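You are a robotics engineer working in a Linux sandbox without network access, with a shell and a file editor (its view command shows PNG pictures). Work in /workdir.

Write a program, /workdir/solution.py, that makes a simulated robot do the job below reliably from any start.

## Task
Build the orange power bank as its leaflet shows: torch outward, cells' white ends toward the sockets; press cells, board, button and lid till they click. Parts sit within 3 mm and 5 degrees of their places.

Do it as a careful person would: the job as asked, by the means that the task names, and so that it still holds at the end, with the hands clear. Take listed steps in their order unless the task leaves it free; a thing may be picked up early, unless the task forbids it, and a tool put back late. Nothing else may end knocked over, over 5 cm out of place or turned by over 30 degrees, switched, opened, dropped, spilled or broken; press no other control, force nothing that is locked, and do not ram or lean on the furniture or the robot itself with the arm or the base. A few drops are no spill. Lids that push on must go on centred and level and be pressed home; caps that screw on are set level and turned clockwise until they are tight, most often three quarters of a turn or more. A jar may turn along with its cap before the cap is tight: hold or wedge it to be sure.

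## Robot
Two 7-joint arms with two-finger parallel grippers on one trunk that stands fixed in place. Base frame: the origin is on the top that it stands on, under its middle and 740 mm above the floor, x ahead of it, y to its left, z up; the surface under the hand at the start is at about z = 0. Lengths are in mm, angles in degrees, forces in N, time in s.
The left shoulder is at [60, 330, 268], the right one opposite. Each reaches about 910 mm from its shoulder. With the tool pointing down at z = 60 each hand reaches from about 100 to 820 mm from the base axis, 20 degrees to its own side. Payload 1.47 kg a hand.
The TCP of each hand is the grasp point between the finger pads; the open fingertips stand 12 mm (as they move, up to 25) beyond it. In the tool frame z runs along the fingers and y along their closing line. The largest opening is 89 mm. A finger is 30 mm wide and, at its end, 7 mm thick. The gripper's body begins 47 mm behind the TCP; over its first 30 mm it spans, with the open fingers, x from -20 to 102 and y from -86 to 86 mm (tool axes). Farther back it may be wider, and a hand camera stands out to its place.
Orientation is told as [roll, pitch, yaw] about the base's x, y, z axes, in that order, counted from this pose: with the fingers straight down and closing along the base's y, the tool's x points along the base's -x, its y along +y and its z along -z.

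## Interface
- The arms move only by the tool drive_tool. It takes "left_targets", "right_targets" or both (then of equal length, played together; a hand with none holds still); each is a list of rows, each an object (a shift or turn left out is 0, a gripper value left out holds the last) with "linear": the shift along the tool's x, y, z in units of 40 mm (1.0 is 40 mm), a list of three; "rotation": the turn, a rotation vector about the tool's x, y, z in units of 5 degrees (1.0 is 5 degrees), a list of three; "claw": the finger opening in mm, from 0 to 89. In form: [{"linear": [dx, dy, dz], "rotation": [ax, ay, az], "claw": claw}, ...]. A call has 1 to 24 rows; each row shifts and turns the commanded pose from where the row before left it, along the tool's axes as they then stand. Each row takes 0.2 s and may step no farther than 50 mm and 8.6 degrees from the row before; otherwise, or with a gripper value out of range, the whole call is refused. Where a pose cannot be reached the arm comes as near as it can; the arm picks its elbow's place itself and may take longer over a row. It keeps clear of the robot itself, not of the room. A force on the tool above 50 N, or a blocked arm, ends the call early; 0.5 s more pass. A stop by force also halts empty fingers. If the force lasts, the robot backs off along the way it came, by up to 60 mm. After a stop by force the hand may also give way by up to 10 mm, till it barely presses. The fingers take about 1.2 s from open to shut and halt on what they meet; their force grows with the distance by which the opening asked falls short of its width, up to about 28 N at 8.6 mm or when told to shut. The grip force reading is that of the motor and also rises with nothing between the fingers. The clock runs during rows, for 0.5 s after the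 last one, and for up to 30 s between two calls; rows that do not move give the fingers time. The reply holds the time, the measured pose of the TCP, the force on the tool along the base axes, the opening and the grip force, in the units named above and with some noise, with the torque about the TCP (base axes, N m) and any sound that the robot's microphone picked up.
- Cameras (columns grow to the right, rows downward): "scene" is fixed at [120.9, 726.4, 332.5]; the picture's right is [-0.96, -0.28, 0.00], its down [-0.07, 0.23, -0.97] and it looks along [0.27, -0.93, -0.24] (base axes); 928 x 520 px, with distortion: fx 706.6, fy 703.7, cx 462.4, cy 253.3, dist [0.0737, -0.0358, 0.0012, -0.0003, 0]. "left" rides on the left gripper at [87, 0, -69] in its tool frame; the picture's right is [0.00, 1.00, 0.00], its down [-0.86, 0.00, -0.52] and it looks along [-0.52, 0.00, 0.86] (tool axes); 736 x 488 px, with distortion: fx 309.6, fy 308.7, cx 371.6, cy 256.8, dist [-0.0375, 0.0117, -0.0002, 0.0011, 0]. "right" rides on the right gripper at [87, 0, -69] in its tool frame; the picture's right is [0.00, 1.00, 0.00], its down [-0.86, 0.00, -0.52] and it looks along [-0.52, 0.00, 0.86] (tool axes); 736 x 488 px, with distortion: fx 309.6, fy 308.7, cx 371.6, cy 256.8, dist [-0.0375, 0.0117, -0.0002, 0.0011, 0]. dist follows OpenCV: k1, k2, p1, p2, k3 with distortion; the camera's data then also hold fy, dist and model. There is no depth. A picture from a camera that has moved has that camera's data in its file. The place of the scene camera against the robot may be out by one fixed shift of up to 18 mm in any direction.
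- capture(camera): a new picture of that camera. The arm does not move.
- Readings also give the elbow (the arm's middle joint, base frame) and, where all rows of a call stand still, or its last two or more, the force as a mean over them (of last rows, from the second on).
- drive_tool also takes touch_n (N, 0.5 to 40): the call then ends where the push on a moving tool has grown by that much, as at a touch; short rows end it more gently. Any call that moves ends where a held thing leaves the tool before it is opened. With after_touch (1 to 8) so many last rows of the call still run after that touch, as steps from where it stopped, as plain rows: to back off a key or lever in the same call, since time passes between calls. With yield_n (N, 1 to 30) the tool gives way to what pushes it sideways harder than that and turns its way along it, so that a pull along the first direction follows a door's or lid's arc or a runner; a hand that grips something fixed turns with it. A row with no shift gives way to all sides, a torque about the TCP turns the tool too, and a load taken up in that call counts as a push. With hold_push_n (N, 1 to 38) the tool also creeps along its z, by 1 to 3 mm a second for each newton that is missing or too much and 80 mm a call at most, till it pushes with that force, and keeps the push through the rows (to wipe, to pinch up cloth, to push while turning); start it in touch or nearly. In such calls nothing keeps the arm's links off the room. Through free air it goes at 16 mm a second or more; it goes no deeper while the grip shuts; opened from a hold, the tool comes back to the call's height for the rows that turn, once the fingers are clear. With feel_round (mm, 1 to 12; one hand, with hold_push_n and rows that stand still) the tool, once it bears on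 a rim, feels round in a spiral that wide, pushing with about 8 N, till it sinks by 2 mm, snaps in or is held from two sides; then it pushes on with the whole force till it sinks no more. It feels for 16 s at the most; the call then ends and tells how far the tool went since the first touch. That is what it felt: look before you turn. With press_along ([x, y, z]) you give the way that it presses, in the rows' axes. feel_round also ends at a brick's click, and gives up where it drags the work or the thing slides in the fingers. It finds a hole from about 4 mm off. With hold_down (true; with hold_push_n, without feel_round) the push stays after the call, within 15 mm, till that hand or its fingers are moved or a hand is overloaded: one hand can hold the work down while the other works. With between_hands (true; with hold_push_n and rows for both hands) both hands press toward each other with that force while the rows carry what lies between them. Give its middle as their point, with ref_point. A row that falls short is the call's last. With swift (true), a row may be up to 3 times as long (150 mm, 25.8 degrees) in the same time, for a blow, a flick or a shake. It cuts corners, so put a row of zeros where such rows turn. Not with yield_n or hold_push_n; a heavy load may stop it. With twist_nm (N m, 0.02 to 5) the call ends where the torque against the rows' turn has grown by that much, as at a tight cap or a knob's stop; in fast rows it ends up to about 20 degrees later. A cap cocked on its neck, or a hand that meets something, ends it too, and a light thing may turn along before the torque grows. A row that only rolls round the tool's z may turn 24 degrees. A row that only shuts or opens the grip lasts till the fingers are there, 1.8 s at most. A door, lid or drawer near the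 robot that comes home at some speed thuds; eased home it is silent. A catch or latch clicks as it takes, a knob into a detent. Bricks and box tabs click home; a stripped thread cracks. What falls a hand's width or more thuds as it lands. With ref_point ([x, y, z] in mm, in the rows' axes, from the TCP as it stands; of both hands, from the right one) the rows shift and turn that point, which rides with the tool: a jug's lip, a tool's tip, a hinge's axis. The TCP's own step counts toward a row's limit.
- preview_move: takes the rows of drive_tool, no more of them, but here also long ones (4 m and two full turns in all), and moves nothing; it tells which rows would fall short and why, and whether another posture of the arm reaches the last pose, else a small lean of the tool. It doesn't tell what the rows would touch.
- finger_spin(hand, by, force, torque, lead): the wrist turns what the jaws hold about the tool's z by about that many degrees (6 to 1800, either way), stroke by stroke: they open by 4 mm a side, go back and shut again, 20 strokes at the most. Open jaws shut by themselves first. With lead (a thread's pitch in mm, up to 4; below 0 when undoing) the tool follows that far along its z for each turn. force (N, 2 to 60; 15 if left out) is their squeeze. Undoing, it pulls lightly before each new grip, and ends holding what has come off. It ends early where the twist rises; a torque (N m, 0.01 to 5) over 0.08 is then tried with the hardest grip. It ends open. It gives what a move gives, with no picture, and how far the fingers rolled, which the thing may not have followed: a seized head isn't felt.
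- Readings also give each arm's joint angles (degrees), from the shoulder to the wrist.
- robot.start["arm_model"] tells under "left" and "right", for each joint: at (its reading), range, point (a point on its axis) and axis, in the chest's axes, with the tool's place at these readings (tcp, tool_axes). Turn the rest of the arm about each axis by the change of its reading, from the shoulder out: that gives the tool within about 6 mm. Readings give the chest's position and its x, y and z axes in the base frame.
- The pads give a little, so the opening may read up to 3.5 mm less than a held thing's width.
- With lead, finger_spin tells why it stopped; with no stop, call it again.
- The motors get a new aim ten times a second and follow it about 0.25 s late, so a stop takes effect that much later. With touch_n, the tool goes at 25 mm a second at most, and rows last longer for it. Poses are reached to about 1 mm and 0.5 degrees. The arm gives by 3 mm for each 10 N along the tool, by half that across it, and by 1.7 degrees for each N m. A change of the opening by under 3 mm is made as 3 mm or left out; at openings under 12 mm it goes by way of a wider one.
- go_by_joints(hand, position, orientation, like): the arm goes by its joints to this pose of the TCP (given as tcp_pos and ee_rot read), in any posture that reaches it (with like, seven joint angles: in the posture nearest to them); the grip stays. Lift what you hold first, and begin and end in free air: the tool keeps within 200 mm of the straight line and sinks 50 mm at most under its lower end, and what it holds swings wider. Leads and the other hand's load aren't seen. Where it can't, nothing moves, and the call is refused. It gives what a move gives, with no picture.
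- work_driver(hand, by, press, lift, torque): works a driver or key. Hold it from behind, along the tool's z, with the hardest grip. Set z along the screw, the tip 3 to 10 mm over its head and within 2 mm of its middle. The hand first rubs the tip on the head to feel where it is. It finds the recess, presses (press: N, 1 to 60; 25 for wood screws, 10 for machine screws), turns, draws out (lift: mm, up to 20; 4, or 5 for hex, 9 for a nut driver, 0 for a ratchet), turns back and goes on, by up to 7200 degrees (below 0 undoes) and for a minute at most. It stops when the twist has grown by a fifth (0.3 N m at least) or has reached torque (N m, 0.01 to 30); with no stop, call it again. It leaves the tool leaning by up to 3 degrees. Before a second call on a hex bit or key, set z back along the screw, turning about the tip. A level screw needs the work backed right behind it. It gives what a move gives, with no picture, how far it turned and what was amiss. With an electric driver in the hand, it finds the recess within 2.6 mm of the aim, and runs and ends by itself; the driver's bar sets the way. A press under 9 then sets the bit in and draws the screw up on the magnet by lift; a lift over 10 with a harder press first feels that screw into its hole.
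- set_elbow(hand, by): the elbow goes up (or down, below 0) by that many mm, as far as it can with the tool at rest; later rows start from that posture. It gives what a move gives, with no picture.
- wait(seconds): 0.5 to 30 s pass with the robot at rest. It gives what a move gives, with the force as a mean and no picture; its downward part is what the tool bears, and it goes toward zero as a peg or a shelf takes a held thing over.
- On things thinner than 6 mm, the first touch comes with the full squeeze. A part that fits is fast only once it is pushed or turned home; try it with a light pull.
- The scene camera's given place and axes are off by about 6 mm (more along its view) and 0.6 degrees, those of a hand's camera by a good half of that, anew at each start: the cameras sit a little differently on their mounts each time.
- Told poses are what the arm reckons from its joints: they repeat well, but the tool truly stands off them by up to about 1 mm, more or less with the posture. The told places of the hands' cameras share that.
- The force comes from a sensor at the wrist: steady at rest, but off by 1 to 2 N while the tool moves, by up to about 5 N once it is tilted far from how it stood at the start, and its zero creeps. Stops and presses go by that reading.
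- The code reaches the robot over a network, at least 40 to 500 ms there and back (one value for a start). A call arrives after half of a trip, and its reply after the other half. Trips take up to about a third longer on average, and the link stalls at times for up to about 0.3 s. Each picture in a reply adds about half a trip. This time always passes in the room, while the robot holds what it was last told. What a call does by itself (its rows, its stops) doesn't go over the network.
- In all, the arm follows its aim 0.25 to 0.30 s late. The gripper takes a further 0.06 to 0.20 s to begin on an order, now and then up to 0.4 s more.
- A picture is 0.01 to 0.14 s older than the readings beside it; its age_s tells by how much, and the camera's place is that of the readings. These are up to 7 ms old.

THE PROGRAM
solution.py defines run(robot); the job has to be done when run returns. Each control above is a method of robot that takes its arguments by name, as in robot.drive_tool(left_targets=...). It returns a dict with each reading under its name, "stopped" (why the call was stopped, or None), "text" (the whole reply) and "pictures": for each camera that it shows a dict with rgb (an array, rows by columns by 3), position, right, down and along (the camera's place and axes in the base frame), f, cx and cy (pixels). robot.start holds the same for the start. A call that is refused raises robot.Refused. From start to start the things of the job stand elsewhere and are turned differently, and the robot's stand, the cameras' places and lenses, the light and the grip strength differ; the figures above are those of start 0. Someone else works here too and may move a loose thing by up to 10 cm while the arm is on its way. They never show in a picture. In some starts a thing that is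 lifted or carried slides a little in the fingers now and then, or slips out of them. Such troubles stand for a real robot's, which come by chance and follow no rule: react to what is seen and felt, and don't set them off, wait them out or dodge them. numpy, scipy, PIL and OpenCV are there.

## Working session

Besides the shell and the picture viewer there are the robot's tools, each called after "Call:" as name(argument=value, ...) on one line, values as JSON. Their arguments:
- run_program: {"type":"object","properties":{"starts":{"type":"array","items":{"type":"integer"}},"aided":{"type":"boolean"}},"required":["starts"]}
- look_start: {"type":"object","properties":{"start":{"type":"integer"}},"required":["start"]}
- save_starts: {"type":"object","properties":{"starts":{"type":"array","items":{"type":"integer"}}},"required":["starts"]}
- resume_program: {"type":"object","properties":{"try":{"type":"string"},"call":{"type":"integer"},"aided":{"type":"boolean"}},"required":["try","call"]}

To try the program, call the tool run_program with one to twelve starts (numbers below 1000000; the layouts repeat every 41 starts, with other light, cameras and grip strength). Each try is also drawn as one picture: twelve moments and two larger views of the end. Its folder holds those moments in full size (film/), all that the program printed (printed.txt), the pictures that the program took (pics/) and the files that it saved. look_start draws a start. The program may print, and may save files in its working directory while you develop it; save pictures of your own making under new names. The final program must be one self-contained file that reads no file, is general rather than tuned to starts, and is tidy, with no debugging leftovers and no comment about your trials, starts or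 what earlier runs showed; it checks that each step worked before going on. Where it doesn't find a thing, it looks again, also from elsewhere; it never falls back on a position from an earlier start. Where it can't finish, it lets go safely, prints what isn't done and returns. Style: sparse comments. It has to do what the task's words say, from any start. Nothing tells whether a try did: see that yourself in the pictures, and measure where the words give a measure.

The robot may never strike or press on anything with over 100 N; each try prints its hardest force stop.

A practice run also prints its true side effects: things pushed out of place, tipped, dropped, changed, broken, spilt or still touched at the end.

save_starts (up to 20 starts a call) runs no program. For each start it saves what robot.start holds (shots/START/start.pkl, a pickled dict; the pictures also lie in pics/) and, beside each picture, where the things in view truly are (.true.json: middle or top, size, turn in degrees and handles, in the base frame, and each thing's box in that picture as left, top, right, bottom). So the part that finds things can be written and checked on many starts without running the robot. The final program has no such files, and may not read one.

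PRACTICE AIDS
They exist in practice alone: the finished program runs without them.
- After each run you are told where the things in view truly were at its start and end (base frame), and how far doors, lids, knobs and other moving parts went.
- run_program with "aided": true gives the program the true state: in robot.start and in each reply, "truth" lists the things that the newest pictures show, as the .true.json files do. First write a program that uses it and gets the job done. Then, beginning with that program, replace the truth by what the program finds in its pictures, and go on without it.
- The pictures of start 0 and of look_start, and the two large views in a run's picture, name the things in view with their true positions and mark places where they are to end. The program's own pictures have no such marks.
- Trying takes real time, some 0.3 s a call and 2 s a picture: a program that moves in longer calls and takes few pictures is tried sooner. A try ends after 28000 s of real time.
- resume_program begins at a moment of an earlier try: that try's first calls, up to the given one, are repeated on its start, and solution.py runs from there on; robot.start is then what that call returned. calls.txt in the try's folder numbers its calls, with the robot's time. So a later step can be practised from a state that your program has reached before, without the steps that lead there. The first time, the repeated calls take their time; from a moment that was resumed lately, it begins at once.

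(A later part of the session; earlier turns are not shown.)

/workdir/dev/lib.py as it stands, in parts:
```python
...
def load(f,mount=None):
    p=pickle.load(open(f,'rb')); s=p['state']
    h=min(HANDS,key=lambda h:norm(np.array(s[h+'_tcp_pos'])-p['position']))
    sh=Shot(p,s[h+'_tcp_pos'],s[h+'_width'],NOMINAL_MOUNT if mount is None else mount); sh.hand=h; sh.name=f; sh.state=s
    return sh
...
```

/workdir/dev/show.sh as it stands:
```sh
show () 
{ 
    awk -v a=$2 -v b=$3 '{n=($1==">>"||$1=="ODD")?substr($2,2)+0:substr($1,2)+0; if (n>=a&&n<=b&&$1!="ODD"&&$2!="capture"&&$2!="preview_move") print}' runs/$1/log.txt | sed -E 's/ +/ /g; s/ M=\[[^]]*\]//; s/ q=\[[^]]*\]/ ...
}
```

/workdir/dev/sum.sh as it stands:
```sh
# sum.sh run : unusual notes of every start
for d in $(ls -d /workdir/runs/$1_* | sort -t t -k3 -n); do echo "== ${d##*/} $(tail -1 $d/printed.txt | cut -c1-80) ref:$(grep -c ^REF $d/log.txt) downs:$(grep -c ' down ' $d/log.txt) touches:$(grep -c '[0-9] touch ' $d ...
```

Call:
run_program(starts=[98,125,126,127,128,129,130,131], aided=true)

```text
start 98: the program ran to its end; ended at 760 s after 580 calls; force stops 0; side effects: none; picture: runs/057_start98/film.png
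truly, at the start (base frame, mm): orange bank shell middle [361.0, -339.0, 6.0], turned -100.0 degrees; white torch plate middle [147.0, -425.0, 15.0], turned -92.0 degrees; blue contact plate middle [145.0, -463.0, 15.0], turned -92.0 degrees; black socket plate middle [144.0, -501.0, 15.0], turned -92.0 degrees; grey foam pad middle [413.0, -515.0, 15.0], turned -94.0 degrees; grey foam pad middle [474.0, -519.0, 15.0], turned -94.0 degrees; green battery cell middle [271.0, -237.0, 9.0], turned -1.0 degrees; green battery cell middle [186.0, -354.0, 9.0], turned 31.0 degrees; green battery cell middle [163.0, -221.0, 9.0], turned -76.0 degrees; green battery cell middle [256.0, -59.0, 9.0], turned -26.0 degrees; red power board middle [237.0, -424.0, 17.0], turned -81.0 degrees; yellow push button middle [297.0, -549.0, 7.0], turned 133.0 degrees; orange bank lid middle [353.0, -626.0, 7.0], turned -12.0 degrees; white cell rest middle [305.0, -155.0, 3.0], turned -90.0 degrees; grey plate rest middle [145.0, -463.0, 5.0], turned -92.0 degrees; purple back cover middle [325.0, 250.0, 35.0], turned -90.0 degrees
truly, at the end (base frame, mm): orange bank shell middle [355.0, -346.0, 6.0], turned -101.0 degrees; white torch plate middle [373.0, -258.0, 14.0], turned -101.0 degrees; blue contact plate middle [359.0, -330.0, 14.0], turned -101.0 degrees; black socket plate middle [338.0, -434.0, 14.0], turned -101.0 degrees; green battery cell middle [355.0, -291.0, 12.0], turned -101.0 degrees; green battery cell middle [363.0, -367.0, 12.0], turned -101.0 degrees; green battery cell middle [341.0, -362.0, 12.0], turned -101.0 degrees; green battery cell middle [377.0, -296.0, 12.0], turned -101.0 degrees; red power board middle [342.0, -416.0, 14.0], turned -101.0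 degrees; yellow push button middle [343.0, -408.0, 21.0], turned 135.0 degrees; orange bank lid middle [355.0, -346.0, 20.0], turned -101.0 degrees; red scrap tray middle [380.0, 405.0, 10.0], turned -90.0 degrees; port board rest middle [265.0, 385.0, 7.0], turned -90.0 degrees; purple back cover middle [325.0, 250.0, 35.0], turned -90.0 degrees; leaflet middle [619.0, 250.0, 133.0], turned -90.0 degrees; clamped phone middle [329.0, 250.0, 19.0], turned -90.0 degrees
DONE

start 125: the program ran to its end; ended at 1051 s after 665 calls; force stops 0; side effects: none; picture: runs/057_start125/film.png
truly, at the start (base frame, mm): orange bank shell middle [125.0, -162.0, 6.0], turned -100.0 degrees; white torch plate middle [257.0, -269.0, 15.0], turned -96.0 degrees; blue contact plate middle [253.0, -307.0, 15.0], turned -96.0 degrees; black socket plate middle [249.0, -345.0, 15.0], turned -96.0 degrees; grey foam pad middle [359.0, -370.0, 15.0], turned -95.0 degrees; grey foam pad middle [421.0, -376.0, 15.0], turned -95.0 degrees; green battery cell middle [419.0, -67.0, 9.0], turned 85.0 degrees; green battery cell middle [155.0, 92.0, 9.0], turned -54.0 degrees; green battery cell middle [248.0, -189.0, 9.0], turned 109.0 degrees; green battery cell middle [308.0, -117.0, 9.0], turned -85.0 degrees; red power board middle [435.0, -191.0, 17.0], turned -71.0 degrees; yellow push button middle [371.0, -277.0, 7.0], turned -64.0 degrees; orange bank lid middle [453.0, 148.0, 7.0], turned 15.0 degrees; leaflet middle [619.0, -130.0, 133.0], turned -90.0 degrees; foam pad rest middle [390.0, -373.0, 7.0], turned -95.0 degrees; power board rest middle [435.0, -190.0, 7.0], turned -71.0 degrees
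truly, at the end (base frame, mm): orange bank shell middle [143.0, -147.0, 6.0], turned -86.0 degrees; white torch plate middle [136.0, -57.0, 14.0], turned -86.0 degrees; red power board middle [149.0, -218.0, 14.0], turned -85.0 degrees; yellow push button middle [148.0, -210.0, 21.0], turned -128.0 degrees; orange bank lid middle [143.0, -147.0, 20.0], turned -86.0 degrees; leaflet middle [619.0, 450.0, 133.0], turned -90.0 degrees
DONE

start 126: the program ran to its end; ended at 891 s after 626 calls; force stops 0; side effects: none; picture: runs/057_start126/film.png
truly, at the start (base frame, mm): orange bank shell middle [235.0, -368.0, 6.0], turned 42.0 degrees; white torch plate middle [218.0, -506.0, 15.0], turned -103.0 degrees; blue contact plate middle [210.0, -543.0, 15.0], turned -103.0 degrees; black socket plate middle [202.0, -580.0, 15.0], turned -103.0 degrees; grey foam pad middle [364.0, -555.0, 15.0], turned -90.0 degrees; grey foam pad middle [426.0, -555.0, 15.0], turned -90.0 degrees; green battery cell middle [81.0, -501.0, 9.0], turned 64.0 degrees; green battery cell middle [277.0, -89.0, 9.0], turned 140.0 degrees; green battery cell middle [433.0, -459.0, 9.0], turned -94.0 degrees; red power board middle [295.0, -540.0, 17.0], turned -93.0 degrees; yellow push button middle [214.0, -647.0, 7.0], turned -47.0 degrees; orange bank lid middle [372.0, -382.0, 7.0], turned -89.0 degrees; leaflet middle [569.0, 200.0, 133.0], turned -90.0 degrees; white cell rest middle [255.0, -205.0, 3.0], turned -90.0 degrees; grey plate rest middle [210.0, -543.0, 5.0], turned -103.0 degrees; purple back cover middle [275.0, 200.0, 35.0], turned -90.0 degrees
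truly, at the end (base frame, mm): orange bank shell middle [240.0, -363.0, 6.0], turned 44.0 degrees; white torch plate middle [175.0, -426.0, 14.0], turned 44.0 degrees; blue contact plate middle [228.0, -375.0, 14.0], turned 44.0 degrees; black socket plate middle [306.0, -300.0, 14.0], turned 44.0 degrees; grey foam pad middle [201.0, -401.0, 23.0], turned -136.0 degrees; grey foam pad middle [254.0, -350.0, 23.0], turned 44.0 degrees; green battery cell middle [262.0, -358.0, 12.0], turned 44.0 degrees; green battery cell middle [210.0, -408.0, 12.0], turned 44.0 degrees; green battery cell middle [194.0, -392.0, 12.0], turned 44.0 degrees; green battery cell middle [246.0, -342.0, 12.0], turned 44.0 degrees; red power board middle [291.0, -314.0, 14.0], turned 44.0 degrees; yellow push button middle [286.0, -319.0, 21.0], turned 49.0 degrees; orange bank lid middle [240.0, -363.0, 20.0], turned 44.0 degrees; red scrap tray middle [330.0, 355.0, 10.0], turned -90.0 degrees; leaflet middle [569.0, 200.0, 133.0], turned -90.0 degrees; port board rest middle [215.0, 335.0, 7.0], turned -90.0 degrees
DONE

start 127: the program ran to its end; ended at 733 s after 516 calls; force stops 0; side effects: none; picture: runs/057_start127/film.png
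truly, at the start (base frame, mm): orange bank shell middle [328.0, -119.0, 6.0], turned -89.0 degrees; white torch plate middle [192.0, -199.0, 15.0], turned -87.0 degrees; blue contact plate middle [194.0, -237.0, 15.0], turned -87.0 degrees; black socket plate middle [196.0, -275.0, 15.0], turned -87.0 degrees; grey foam pad middle [408.0, -188.0, 15.0], turned -86.0 degrees; grey foam pad middle [470.0, -184.0, 15.0], turned -86.0 degrees; green battery cell middle [334.0, 22.0, 13.0], turned 128.0 degrees; green battery cell middle [153.0, -58.0, 9.0], turned -143.0 degrees; green battery cell middle [245.0, -129.0, 9.0], turned 59.0 degrees; green battery cell middle [169.0, 106.0, 9.0], turned -1.0 degrees; red power board middle [292.0, -308.0, 17.0], turned -63.0 degrees; yellow push button middle [130.0, -222.0, 7.0], turned 35.0 degrees; orange bank lid middle [455.0, 23.0, 7.0], turned -93.0 degrees; white cell rest middle [333.0, 43.0, 3.0], turned -87.0 degrees; foam pad rest middle [439.0, -186.0, 7.0], turned -86.0 degrees; leaflet middle [619.0, -130.0, 133.0], turned -90.0 degrees
truly, at the end (base frame, mm): orange bank shell middle [326.0, -121.0, 6.0], turned -88.0 degrees; red power board middle [329.0, -192.0, 14.0], turned -87.0 degrees; yellow push button middle [329.0, -184.0, 21.0], turned -73.0 degrees; orange bank lid middle [326.0, -121.0, 20.0], turned -88.0 degrees; purple back cover middle [325.0, 450.0, 35.0], turned -90.0 degrees; leaflet middle [619.0, 450.0, 133.0], turned -90.0 degrees; clamped phone middle [329.0, 450.0, 19.0], turned -90.0 degrees; red scrap tray middle [380.0, 605.0, 10.0], turned -90.0 degrees; port board rest middle [265.0, 585.0, 7.0], turned -90.0 degrees
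DONE

start 128: the program ran to its end; ended at 1776 s after 1064 calls; force stops 0; side effects: none; picture: runs/057_start128/film.png
truly, at the start (base frame, mm): orange bank shell middle [281.0, -376.0, 6.0], turned 149.0 degrees; white torch plate middle [247.0, -536.0, 15.0], turned -90.0 degrees; blue contact plate middle [246.0, -574.0, 15.0], turned -90.0 degrees; black socket plate middle [246.0, -612.0, 15.0], turned -90.0 degrees; grey foam pad middle [317.0, -684.0, 15.0], turned -87.0 degrees; grey foam pad middle [379.0, -681.0, 15.0], turned -87.0 degrees; green battery cell middle [141.0, -572.0, 9.0], turned -28.0 degrees; green battery cell middle [162.0, -245.0, 9.0], turned 4.0 degrees; green battery cell middle [456.0, -259.0, 9.0], turned 26.0 degrees; green battery cell middle [290.0, -152.0, 9.0], turned -151.0 degrees; red power board middle [335.0, -545.0, 17.0], turned -86.0 degrees; yellow push button middle [258.0, -658.0, 7.0], turned -84.0 degrees; orange bank lid middle [440.0, -470.0, 7.0], turned 81.0 degrees; grey plate rest middle [246.0, -574.0, 5.0], turned -90.0 degrees; purple back cover middle [325.0, 150.0, 35.0], turned -90.0 degrees; clamped phone middle [329.0, 150.0, 19.0], turned -90.0 degrees
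truly, at the end (base frame, mm): orange bank shell middle [276.0, -376.0, 6.0], turned 149.0 degrees; white torch plate middle [353.0, -423.0, 14.0], turned 149.0 degrees; blue contact plate middle [290.0, -385.0, 14.0], turned -31.0 degrees; black socket plate middle [198.0, -329.0, 14.0], turned 149.0 degrees; green battery cell middle [265.0, -357.0, 12.0], turned 149.0 degrees; green battery cell middle [254.0, -376.0, 12.0], turned 149.0 degrees; green battery cell middle [316.0, -413.0, 12.0], turned 149.0 degrees; green battery cell middle [327.0, -394.0, 12.0], turned 149.0 degrees; yellow push button middle [222.0, -344.0, 21.0], turned -142.0 degrees; orange bank lid middle [276.0, -376.0, 20.0], turned 149.0 degrees
DONE

start 129: the program ran to its end; ended at 1026 s after 724 calls; force stops 0; side effects: none; picture: runs/057_start129/film.png
truly, at the start (base frame, mm): orange bank shell middle [203.0, -122.0, 6.0], turned -138.0 degrees; white torch plate middle [252.0, -306.0, 15.0], turned -107.0 degrees; blue contact plate middle [241.0, -343.0, 15.0], turned -107.0 degrees; black socket plate middle [231.0, -379.0, 15.0], turned -107.0 degrees; grey foam pad middle [421.0, -204.0, 15.0], turned -94.0 degrees; grey foam pad middle [483.0, -208.0, 15.0], turned -94.0 degrees; green battery cell middle [335.0, 186.0, 9.0], turned -166.0 degrees; green battery cell middle [296.0, 121.0, 9.0], turned -111.0 degrees; green battery cell middle [370.0, 103.0, 11.0], turned -97.0 degrees; green battery cell middle [142.0, 78.0, 9.0], turned -132.0 degrees; red power board middle [344.0, -237.0, 17.0], turned -97.0 degrees; yellow push button middle [336.0, -367.0, 7.0], turned 28.0 degrees; orange bank lid middle [441.0, 65.0, 7.0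], turned -93.0 degrees; power board rest middle [344.0, -236.0, 7.0], turned -97.0 degrees; foam pad rest middle [452.0, -206.0, 7.0], turned -94.0 degrees; white cell rest middle [305.0, 45.0, 3.0], turned -90.0 degrees
truly, at the end (base frame, mm): orange bank shell middle [200.0, -122.0, 6.0], turned -138.0 degrees; red power board middle [148.0, -170.0, 14.0], turned -137.0 degrees; yellow push button middle [154.0, -164.0, 21.0], turned 31.0 degrees; orange bank lid middle [200.0, -122.0, 20.0], turned -138.0 degrees; purple back cover middle [325.0, 450.0, 35.0], turned -90.0 degrees; leaflet middle [619.0, 450.0, 133.0], turned -90.0 degrees; clamped phone middle [329.0, 450.0, 19.0], turned -90.0 degrees; red scrap tray middle [380.0, 605.0, 10.0], turned -90.0 degrees; port board rest middle [265.0, 585.0, 7.0], turned -90.0 degrees
DONE

start 130: the program ran to its end; ended at 904 s after 564 calls; force stops 0; side effects: none; picture: runs/057_start130/film.png
truly, at the start (base frame, mm): orange bank shell middle [177.0, -87.0, 6.0], turned 9.0 degrees; white torch plate middle [200.0, -253.0, 15.0], turned -76.0 degrees; blue contact plate middle [209.0, -290.0, 15.0], turned -76.0 degrees; black socket plate middle [218.0, -327.0, 15.0], turned -76.0 degrees; grey foam pad middle [381.0, -363.0, 15.0], turned -93.0 degrees; grey foam pad middle [443.0, -366.0, 15.0], turned -93.0 degrees; green battery cell middle [203.0, -176.0, 9.0], turned -133.0 degrees; green battery cell middle [316.0, -62.0, 9.0], turned -95.0 degrees; green battery cell middle [161.0, 40.0, 9.0], turned 17.0 degrees; green battery cell middle [338.0, -173.0, 9.0], turned 107.0 degrees; red power board middle [328.0, -259.0, 17.0], turned -93.0 degrees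; yellow push button middle [313.0, -331.0, 7.0], turned 133.0 degrees; orange bank lid middle [440.0, -84.0, 7.0], turned 84.0 degrees; leaflet middle [617.0, -100.0, 133.0], turned -91.0 degrees; grey plate rest middle [209.0, -290.0, 5.0], turned -76.0 degrees; white cell rest middle [305.0, 45.0, 3.0], turned -90.0 degrees
truly, at the end (base frame, mm): orange bank shell middle [180.0, -92.0, 6.0], turned 8.0 degrees; red power board middle [250.0, -82.0, 14.0], turned 9.0 degrees; yellow push button middle [242.0, -84.0, 21.0], turned 33.0 degrees; orange bank lid middle [180.0, -92.0, 20.0], turned 8.0 degrees; leaflet middle [619.0, 450.0, 133.0], turned -90.0 degrees; purple back cover middle [325.0, 450.0, 35.0], turned -90.0 degrees; clamped phone middle [329.0, 450.0, 19.0], turned -90.0 degrees
DONE

start 131: the program ran to its end; ended at 801 s after 573 calls; force stops 0; side effects: none; picture: runs/057_start131/film.png
truly, at the start (base frame, mm): white torch plate middle [183.0, -359.0, 15.0], turned -86.0 degrees; blue contact plate middle [186.0, -397.0, 15.0], turned -86.0 degrees; black socket plate middle [188.0, -435.0, 15.0], turned -86.0 degrees; grey foam pad middle [326.0, -493.0, 15.0], turned -85.0 degrees; grey foam pad middle [388.0, -487.0, 15.0], turned -85.0 degrees; green battery cell middle [253.0, -154.0, 9.0], turned -128.0 degrees; green battery cell middle [289.0, -217.0, 9.0], turned 169.0 degrees; green battery cell middle [453.0, -105.0, 9.0], turned 87.0 degrees; green battery cell middle [372.0, -192.0, 9.0], turned -19.0 degrees; red power board middle [396.0, -380.0, 17.0], turned -89.0 degrees; yellow push button middle [232.0, -224.0, 7.0], turned -120.0 degrees; orange bank lid middle [368.0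, -290.0, 7.0], turned 173.0 degrees; foam pad rest middle [357.0, -490.0, 7.0], turned -85.0 degrees; power board rest middle [396.0, -379.0, 7.0], turned -89.0 degrees; leaflet middle [616.0, -237.0, 133.0], turned -90.0 degrees; white cell rest middle [305.0, -55.0, 3.0], turned -90.0 degrees
truly, at the end (base frame, mm): orange bank shell middle [281.0, 94.0, 6.0], turned -179.0 degrees; white torch plate middle [372.0, 95.0, 14.0], turned -179.0 degrees; blue contact plate middle [298.0, 94.0, 14.0], turned -179.0 degrees; black socket plate middle [190.0, 93.0, 14.0], turned -179.0 degrees; green battery cell middle [335.0, 83.0, 12.0], turned -179.0 degrees; green battery cell middle [262.0, 105.0, 12.0], turned -180.0 degrees; green battery cell middle [335.0, 105.0, 12.0], turned -179.0 degrees; green battery cell middle [262.0, 82.0, 12.0], turned -179.0 degrees; red power board middle [210.0, 93.0, 14.0], turned -179.0 degrees; yellow push button middle [218.0, 93.0, 21.0], turned -77.0 degrees; orange bank lid middle [281.0, 94.0, 20.0], turned -179.0 degrees; purple back cover middle [325.0, 350.0, 35.0], turned -90.0 degrees; leaflet middle [619.0, 350.0, 133.0], turned -90.0 degrees; clamped phone middle [329.0, 350.0, 19.0], turned -90.0 degrees
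DONE
```

```bash
cd /workdir; H=60 sh dev/sum.sh 057 | grep -v -E "would fall short|relay none|tool went since|slid " | cut -c1-130 | uniq -c -f1 | cut -c5-
```

```text
  1 == 057_start98 DONE ref:8 downs:12 touches:7
  1 #38 stock 3 1 {'torch plate': 1}
  1 #535 SLIDE lid [-2.37 1.11 3.25 0. ] w 46.4
  1 == 057_start125 DONE ref:0 downs:15 touches:8
  1 #25 plan shell 20 20 15 left cost 44 price 30 [ 124.46 -162.19] lift 0.0
  1 #216 SLIDE cell [-0.17 0.86 2.8 0. ] w 17.8
  1 #307 again the fingers did not close on the cell
  1 ODD #577 go_by_joints left ['stopped (left hand): the held thing left the tool; the commanded pose is now the measured one']
  1 #577 again the lid slipped out of the fingers
  1 #596 stock 5 0 {}
  1 #610 stock 9 0 {}
  1 == 057_start126 DONE ref:7 downs:13 touches:7
  1 #342 SLIDE cell [-1.29 -1.89 0.04 0. ] w 18.1
  1 #382 SLIDE board [-0.39 -0.92 2.1 0. ] w 31.3
  1 #423 again the fingers did not close on the button
  1 #438 stock 4 1 {'pad': 1}
  1 ODD #508 drive_tool right ['stopped in row 3 (right hand): the held thing left the tool; the commanded pose is now the measured on
  1 #582 SLIDE lid [-0.38 -2.14 0.71 0. ] w 46.4
  1 == 057_start127 DONE ref:1 downs:12 touches:7
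  1 #26 stock 3 1 {'torch plate': 1, 'contact plate': 1, 'socket plate': 1}
  1 == 057_start128 DONE ref:8 downs:15 touches:10
  1 ODD #103 go_by_joints right ['stopped (right hand): the held thing left the tool; the commanded pose is now the measured one']
  1 #103 SLIDE contact plate [ 0.78 -1.3 34.4 0. ] w 0.0
  1 #103 again the contact plate slipped out of the fingers
  1 #127 stock 7 1 {'contact plate': 1}
  1 #140 stock 11 1 {'contact plate': 1}
  1 #140 again no contact plate is to be seen
  1 #164 stock 7 1 {'contact plate': 1}
  1 #177 stock 11 1 {'contact plate': 1}
  1 #177 again no contact plate is to be seen
  1 #201 stock 7 1 {'contact plate': 1}
  1 #214 stock 11 1 {'contact plate': 1}
  1 #214 again no contact plate is to be seen
  1 #238 stock 7 1 {'contact plate': 1}
  1 #329 again the socket plate lies askew
  1 #383 again the cell is not where it was
  1 ODD #428 go_by_joints right ['stopped (right hand): the held thing left the tool; the commanded pose is now the measured one']
  1 #428 again the cell slipped out of the fingers
  1 #673 again the fingers did not close on the cell
  1 #698 plan relay right cost 192 price 55 [ 74.01 -416.57] lift 0.0
  1 #721 SLIDE cell [ 5.64 -0.52 9.2 0. ] w 18.3
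  1 #732 SLIDE cell [-2.39 -0.15 -3.59 0. ] w 17.9
  1 #737 SLIDE cell [-3.29 0.15 -6.03 0. ] w 17.9
  1 #805 SLIDE board [-0.65 -1.21 1.6 0. ] w 31.2
  1 ODD #886 go_by_joints right ['stopped (right hand): the held thing left the tool; the commanded pose is now the measured one']
  1 #886 again the pad slipped out of the fingers
  1 #910 plan relay right cost 94 price 0 [ 317.61 -685.03] lift 2.5
  1 #930 SLIDE pad [-0.71 0.57 2.3 0. ] w 35.9
  1 == 057_start129 DONE ref:2 downs:15 touches:7
  1 ODD #83 go_by_joints left ['stopped (left hand): the held thing left the tool; the commanded pose is now the measured one']
  1 #83 again the contact plate slipped out of the fingers
  1 #101 plan relay left cost 57 price 0 [ 273.57 -185.82] lift 0.0
  1 #129 plan relay up right cost 345 price 187 [ 250. -168.] lift 0.0
  1 ODD #173 drive_tool right ['stopped in row 4 (right hand): the held thing left the tool; the commanded pose is now the measured on
  1 #173 SLIDE lying contact plate [ 4.89 4.59 22.79 0. ] w 29.5
  1 #173 again the contact plate slipped out of the fingers
  1 #196 plan relay left cost 59 price 0 [ 260.02 -171.63] lift 0.0
  1 #231 plan relay up right cost 345 price 187 [ 250. -168.] lift 0.0
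  1 == 057_start130 DONE ref:3 downs:12 touches:7
  1 #195 again the cell is not where it was
  1 == 057_start131 DONE ref:3 downs:12 touches:7
  1 #32 stock 5 1 {'socket plate': 1}
```

```bash
cd /workdir && . dev/show.sh; awk '/^#103 /,/^#262 /' runs/057_start128/log.txt | grep -E "hunt|confirm|stock|plan|sight|find contact" | cut -c1-140 | head -90; python3 - <<'E'
import pickle
m=pickle.load(open('/workdir/runs/057_start128/meta.pkl','rb'))
for k in m:
    if 100<k<260:
        for t in m[k]['truth']:
            if 'contact plate' in t['name']: print(k,t['centre'],t['yaw'],t['tilt'],t.get('box'))
E
```

```text
   confirm socket plate 0.97 0.69 [ 246.98 -613.78    3.74]
   confirm cell rest 0.88 0.88 [ 305.82 -256.25   -0.54]
   confirm plate rest 0.91 0.91 [ 247.11 -575.52   -0.18]
   confirm board rest 0.78 0.78 [ 335.94 -545.99   -0.08]
   confirm pad rest 0.50 0.50 [ 349.19 -684.59    0.19]
   hunt contact plate 0.12 0.02 [ 294.27 -383.15    2.85]
   hunt contact plate 0.12 0.02 [ 292.06 -390.18    2.59]
   hunt contact plate 0.12 0.00 [ 243.65 -575.46    3.43]
   hunt contact plate 0.12 0.00 [ 252.64 -575.49    3.46]
   hunt contact plate 0.00 0.17 [ 290.37 -382.59    9.78]
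>> #127 stock 7 1 {'contact plate': 1}
   confirm socket plate 0.96 0.71 [ 247.06 -613.72    3.73]
   confirm cell rest 0.91 0.91 [ 305.95 -256.02   -0.82]
   confirm plate rest 0.90 0.90 [ 247.29 -575.52   -0.17]
   confirm board rest 0.73 0.73 [ 335.96 -545.9     0.1 ]
   confirm pad rest 0.50 0.51 [ 349.19 -684.73    0.38]
   hunt contact plate 0.12 0.03 [ 292.78 -385.17    4.23]
   hunt contact plate 0.12 0.04 [ 292.89 -385.53    5.48]
   hunt contact plate 0.12 0.00 [ 243.37 -575.23    3.56]
   hunt contact plate 0.12 0.00 [ 252.65 -575.62    3.23]
   hunt contact plate 0.00 0.25 [ 292.78 -386.01   10.62]
>> #140 stock 11 1 {'contact plate': 1}
   confirm socket plate 0.99 0.70 [ 246.87 -613.81    3.82]
   confirm cell rest 0.91 0.91 [ 305.9  -256.22   -0.56]
   confirm plate rest 0.88 0.88 [ 247.22 -576.36   -0.11]
   confirm board rest 0.79 0.79 [ 336.06 -546.05   -0.02]
   confirm pad rest 0.51 0.51 [ 349.13 -684.74    0.2 ]
   hunt contact plate 0.12 0.01 [ 294.21 -383.24    2.86]
   hunt contact plate 0.12 0.01 [ 290.65 -385.61    2.92]
   hunt contact plate 0.12 0.00 [ 244.   -578.76    3.77]
   hunt contact plate 0.12 0.00 [ 252.99 -579.06    3.66]
   hunt contact plate 0.00 0.20 [ 291.04 -382.98   11.64]
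>> #164 stock 7 1 {'contact plate': 1}
   confirm socket plate 0.98 0.71 [ 246.95 -613.78    3.73]
   confirm cell rest 0.93 0.93 [ 305.94 -256.03   -0.86]
   confirm plate rest 0.89 0.89 [ 247.3  -575.55   -0.24]
   confirm board rest 0.73 0.73 [ 336.04 -545.94    0.16]
   confirm pad rest 0.51 0.51 [ 349.15 -684.78    0.37]
   hunt contact plate 0.12 0.03 [ 292.62 -383.75    3.66]
   hunt contact plate 0.12 0.03 [ 292.16 -385.06    4.45]
   hunt contact plate 0.12 0.00 [ 243.31 -575.48    3.4 ]
   hunt contact plate 0.12 0.00 [ 252.98 -575.6     3.45]
   hunt contact plate 0.00 0.25 [ 292.75 -385.99   11.04]
>> #177 stock 11 1 {'contact plate': 1}
   confirm socket plate 0.99 0.75 [ 246.91 -613.94    3.83]
   confirm cell rest 0.92 0.92 [ 305.81 -256.36   -0.49]
   confirm plate rest 0.90 0.90 [ 247.09 -576.24   -0.07]
   confirm board rest 0.79 0.79 [ 335.98 -546.12    0.07]
   confirm pad rest 0.50 0.50 [ 349.27 -684.8     0.16]
   hunt contact plate 0.12 0.01 [ 294.03 -383.28    2.89]
   hunt contact plate 0.12 0.03 [ 295.82 -390.48    2.51]
   hunt contact plate 0.12 0.00 [ 244.26 -578.98    3.87]
   hunt contact plate 0.12 0.00 [ 252.59 -579.04    3.96]
   hunt contact plate 0.00 0.20 [ 290.16 -382.82   10.96]
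>> #201 stock 7 1 {'contact plate': 1}
   confirm socket plate 0.98 0.74 [ 246.91 -613.91    3.73]
   confirm cell rest 0.95 0.95 [ 305.94 -256.1    -0.8 ]
   confirm plate rest 0.90 0.90 [ 247.16 -575.71   -0.22]
   confirm board rest 0.75 0.75 [ 335.93 -546.05    0.24]
   confirm pad rest 0.50 0.50 [ 349.24 -684.86    0.27]
   hunt contact plate 0.12 0.03 [ 292.88 -385.07    3.3 ]
   hunt contact plate 0.12 0.02 [ 291.99 -387.24    3.18]
   hunt contact plate 0.12 0.00 [ 243.12 -575.62    3.68]
   hunt contact plate 0.12 0.00 [ 252.61 -575.75    3.68]
   hunt contact plate 0.00 0.25 [ 292.57 -385.93   11.02]
>> #214 stock 11 1 {'contact plate': 1}
   confirm socket plate 0.95 0.70 [ 246.95 -613.81    3.84]
   confirm cell rest 0.88 0.88 [ 305.92 -256.08   -0.52]
   confirm plate rest 0.89 0.89 [ 247.12 -575.52   -0.14]
   confirm board rest 0.78 0.78 [ 336.03 -546.08   -0.02]
   confirm pad rest 0.51 0.51 [ 349.14 -684.81    0.24]
   hunt contact plate 0.12 0.01 [ 293.94 -383.75    2.92]
   hunt contact plate 0.12 0.02 [ 295.47 -386.84    2.53]
   hunt contact plate 0.12 0.00 [ 244.2  -575.94    3.48]
   hunt contact plate 0.12 0.00 [ 252.8  -576.11    3.56]
   hunt contact plate 0.00 0.21 [ 290.38 -382.67   11.15]
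>> #238 stock 7 1 {'contact plate': 1}
   confirm socket plate 0.96 0.70 [ 247.01 -613.71    3.78]
   confirm cell rest 0.91 0.91 [ 306.06 -255.93   -0.8 ]
   confirm plate rest 0.89 0.89 [ 247.26 -575.5    -0.19]
   confirm board rest 0.72 0.72 [ 336.05 -545.93    0.17]
   confirm pad rest 0.50 0.51 [ 349.19 -684.72    0.35]
   hunt contact plate 0.12 0.03 [ 292.62 -385.16    3.98]
   hunt contact plate 0.12 0.03 [ 290.64 -386.22    3.43]
   hunt contact plate 0.12 0.00 [ 243.72 -575.72    3.62]
   hunt contact plate 0.12 0.00 [ 252.77 -575.95    3.68]
   hunt contact plate 0.00 0.26 [ 292.88 -386.06   11.01]
>> #251 stock 11 1 {}
>> #251 plan contact plate right cost 56 price 0 [ 292.88 -386.06] lift 0.0
107 [292.0, -384.0, 22.0] 141.0 0 None
110 [292.0, -384.0, 22.0] 141.0 0 None
113 [292.0, -384.0, 22.0] 141.0 0 None
116 [292.0, -384.0, 22.0] 141.0 0 None
119 [292.0, -384.0, 22.0] 141.0 0 None
123 [292.0, -384.0, 22.0] 141.0 0 None
127 [292.0, -384.0, 22.0] 141.0 0 None
130 [292.0, -384.0, 22.0] 141.0 0 None
133 [292.0, -384.0, 22.0] 141.0 0 None
137 [292.0, -384.0, 22.0] 141.0 0 None
140 [292.0, -384.0, 22.0] 141.0 0 None
143 [292.0, -384.0, 22.0] 141.0 0 None
146 [292.0, -384.0, 22.0] 141.0 0 None
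149 [292.0, -384.0, 22.0] 141.0 0 None
152 [292.0, -384.0, 22.0] 141.0 0 None
156 [292.0, -384.0, 22.0] 141.0 0 None
160 [292.0, -384.0, 22.0] 141.0 0 None
164 [292.0, -384.0, 22.0] 141.0 0 None
167 [292.0, -384.0, 22.0] 141.0 0 None
170 [292.0, -384.0, 22.0] 141.0 0 None
174 [292.0, -384.0, 22.0] 141.0 0 None
177 [292.0, -384.0, 22.0] 141.0 0 None
180 [292.0, -384.0, 22.0] 141.0 0 None
183 [292.0, -384.0, 22.0] 141.0 0 None
186 [292.0, -384.0, 22.0] 141.0 0 None
189 [292.0, -384.0, 22.0] 141.0 0 None
193 [292.0, -384.0, 22.0] 141.0 0 None
197 [292.0, -384.0, 22.0] 141.0 0 None
201 [292.0, -384.0, 22.0] 141.0 0 None
204 [292.0, -384.0, 22.0] 141.0 0 None
207 [292.0, -384.0, 22.0] 141.0 0 None
211 [292.0, -384.0, 22.0] 141.0 0 None
214 [292.0, -384.0, 22.0] 141.0 0 None
217 [292.0, -384.0, 22.0] 141.0 0 None
220 [292.0, -384.0, 22.0] 141.0 0 None
223 [292.0, -384.0, 22.0] 141.0 0 None
226 [292.0, -384.0, 22.0] 141.0 0 None
230 [292.0, -384.0, 22.0] 141.0 0 None
234 [292.0, -384.0, 22.0] 141.0 0 None
238 [292.0, -384.0, 22.0] 141.0 0 None
241 [292.0, -384.0, 22.0] 141.0 0 None
244 [292.0, -384.0, 22.0] 141.0 0 None
248 [292.0, -384.0, 22.0] 141.0 0 None
251 [292.0, -384.0, 22.0] 141.0 0 None
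257 [292.0, -384.0, 22.0] 141.0 0 None
```

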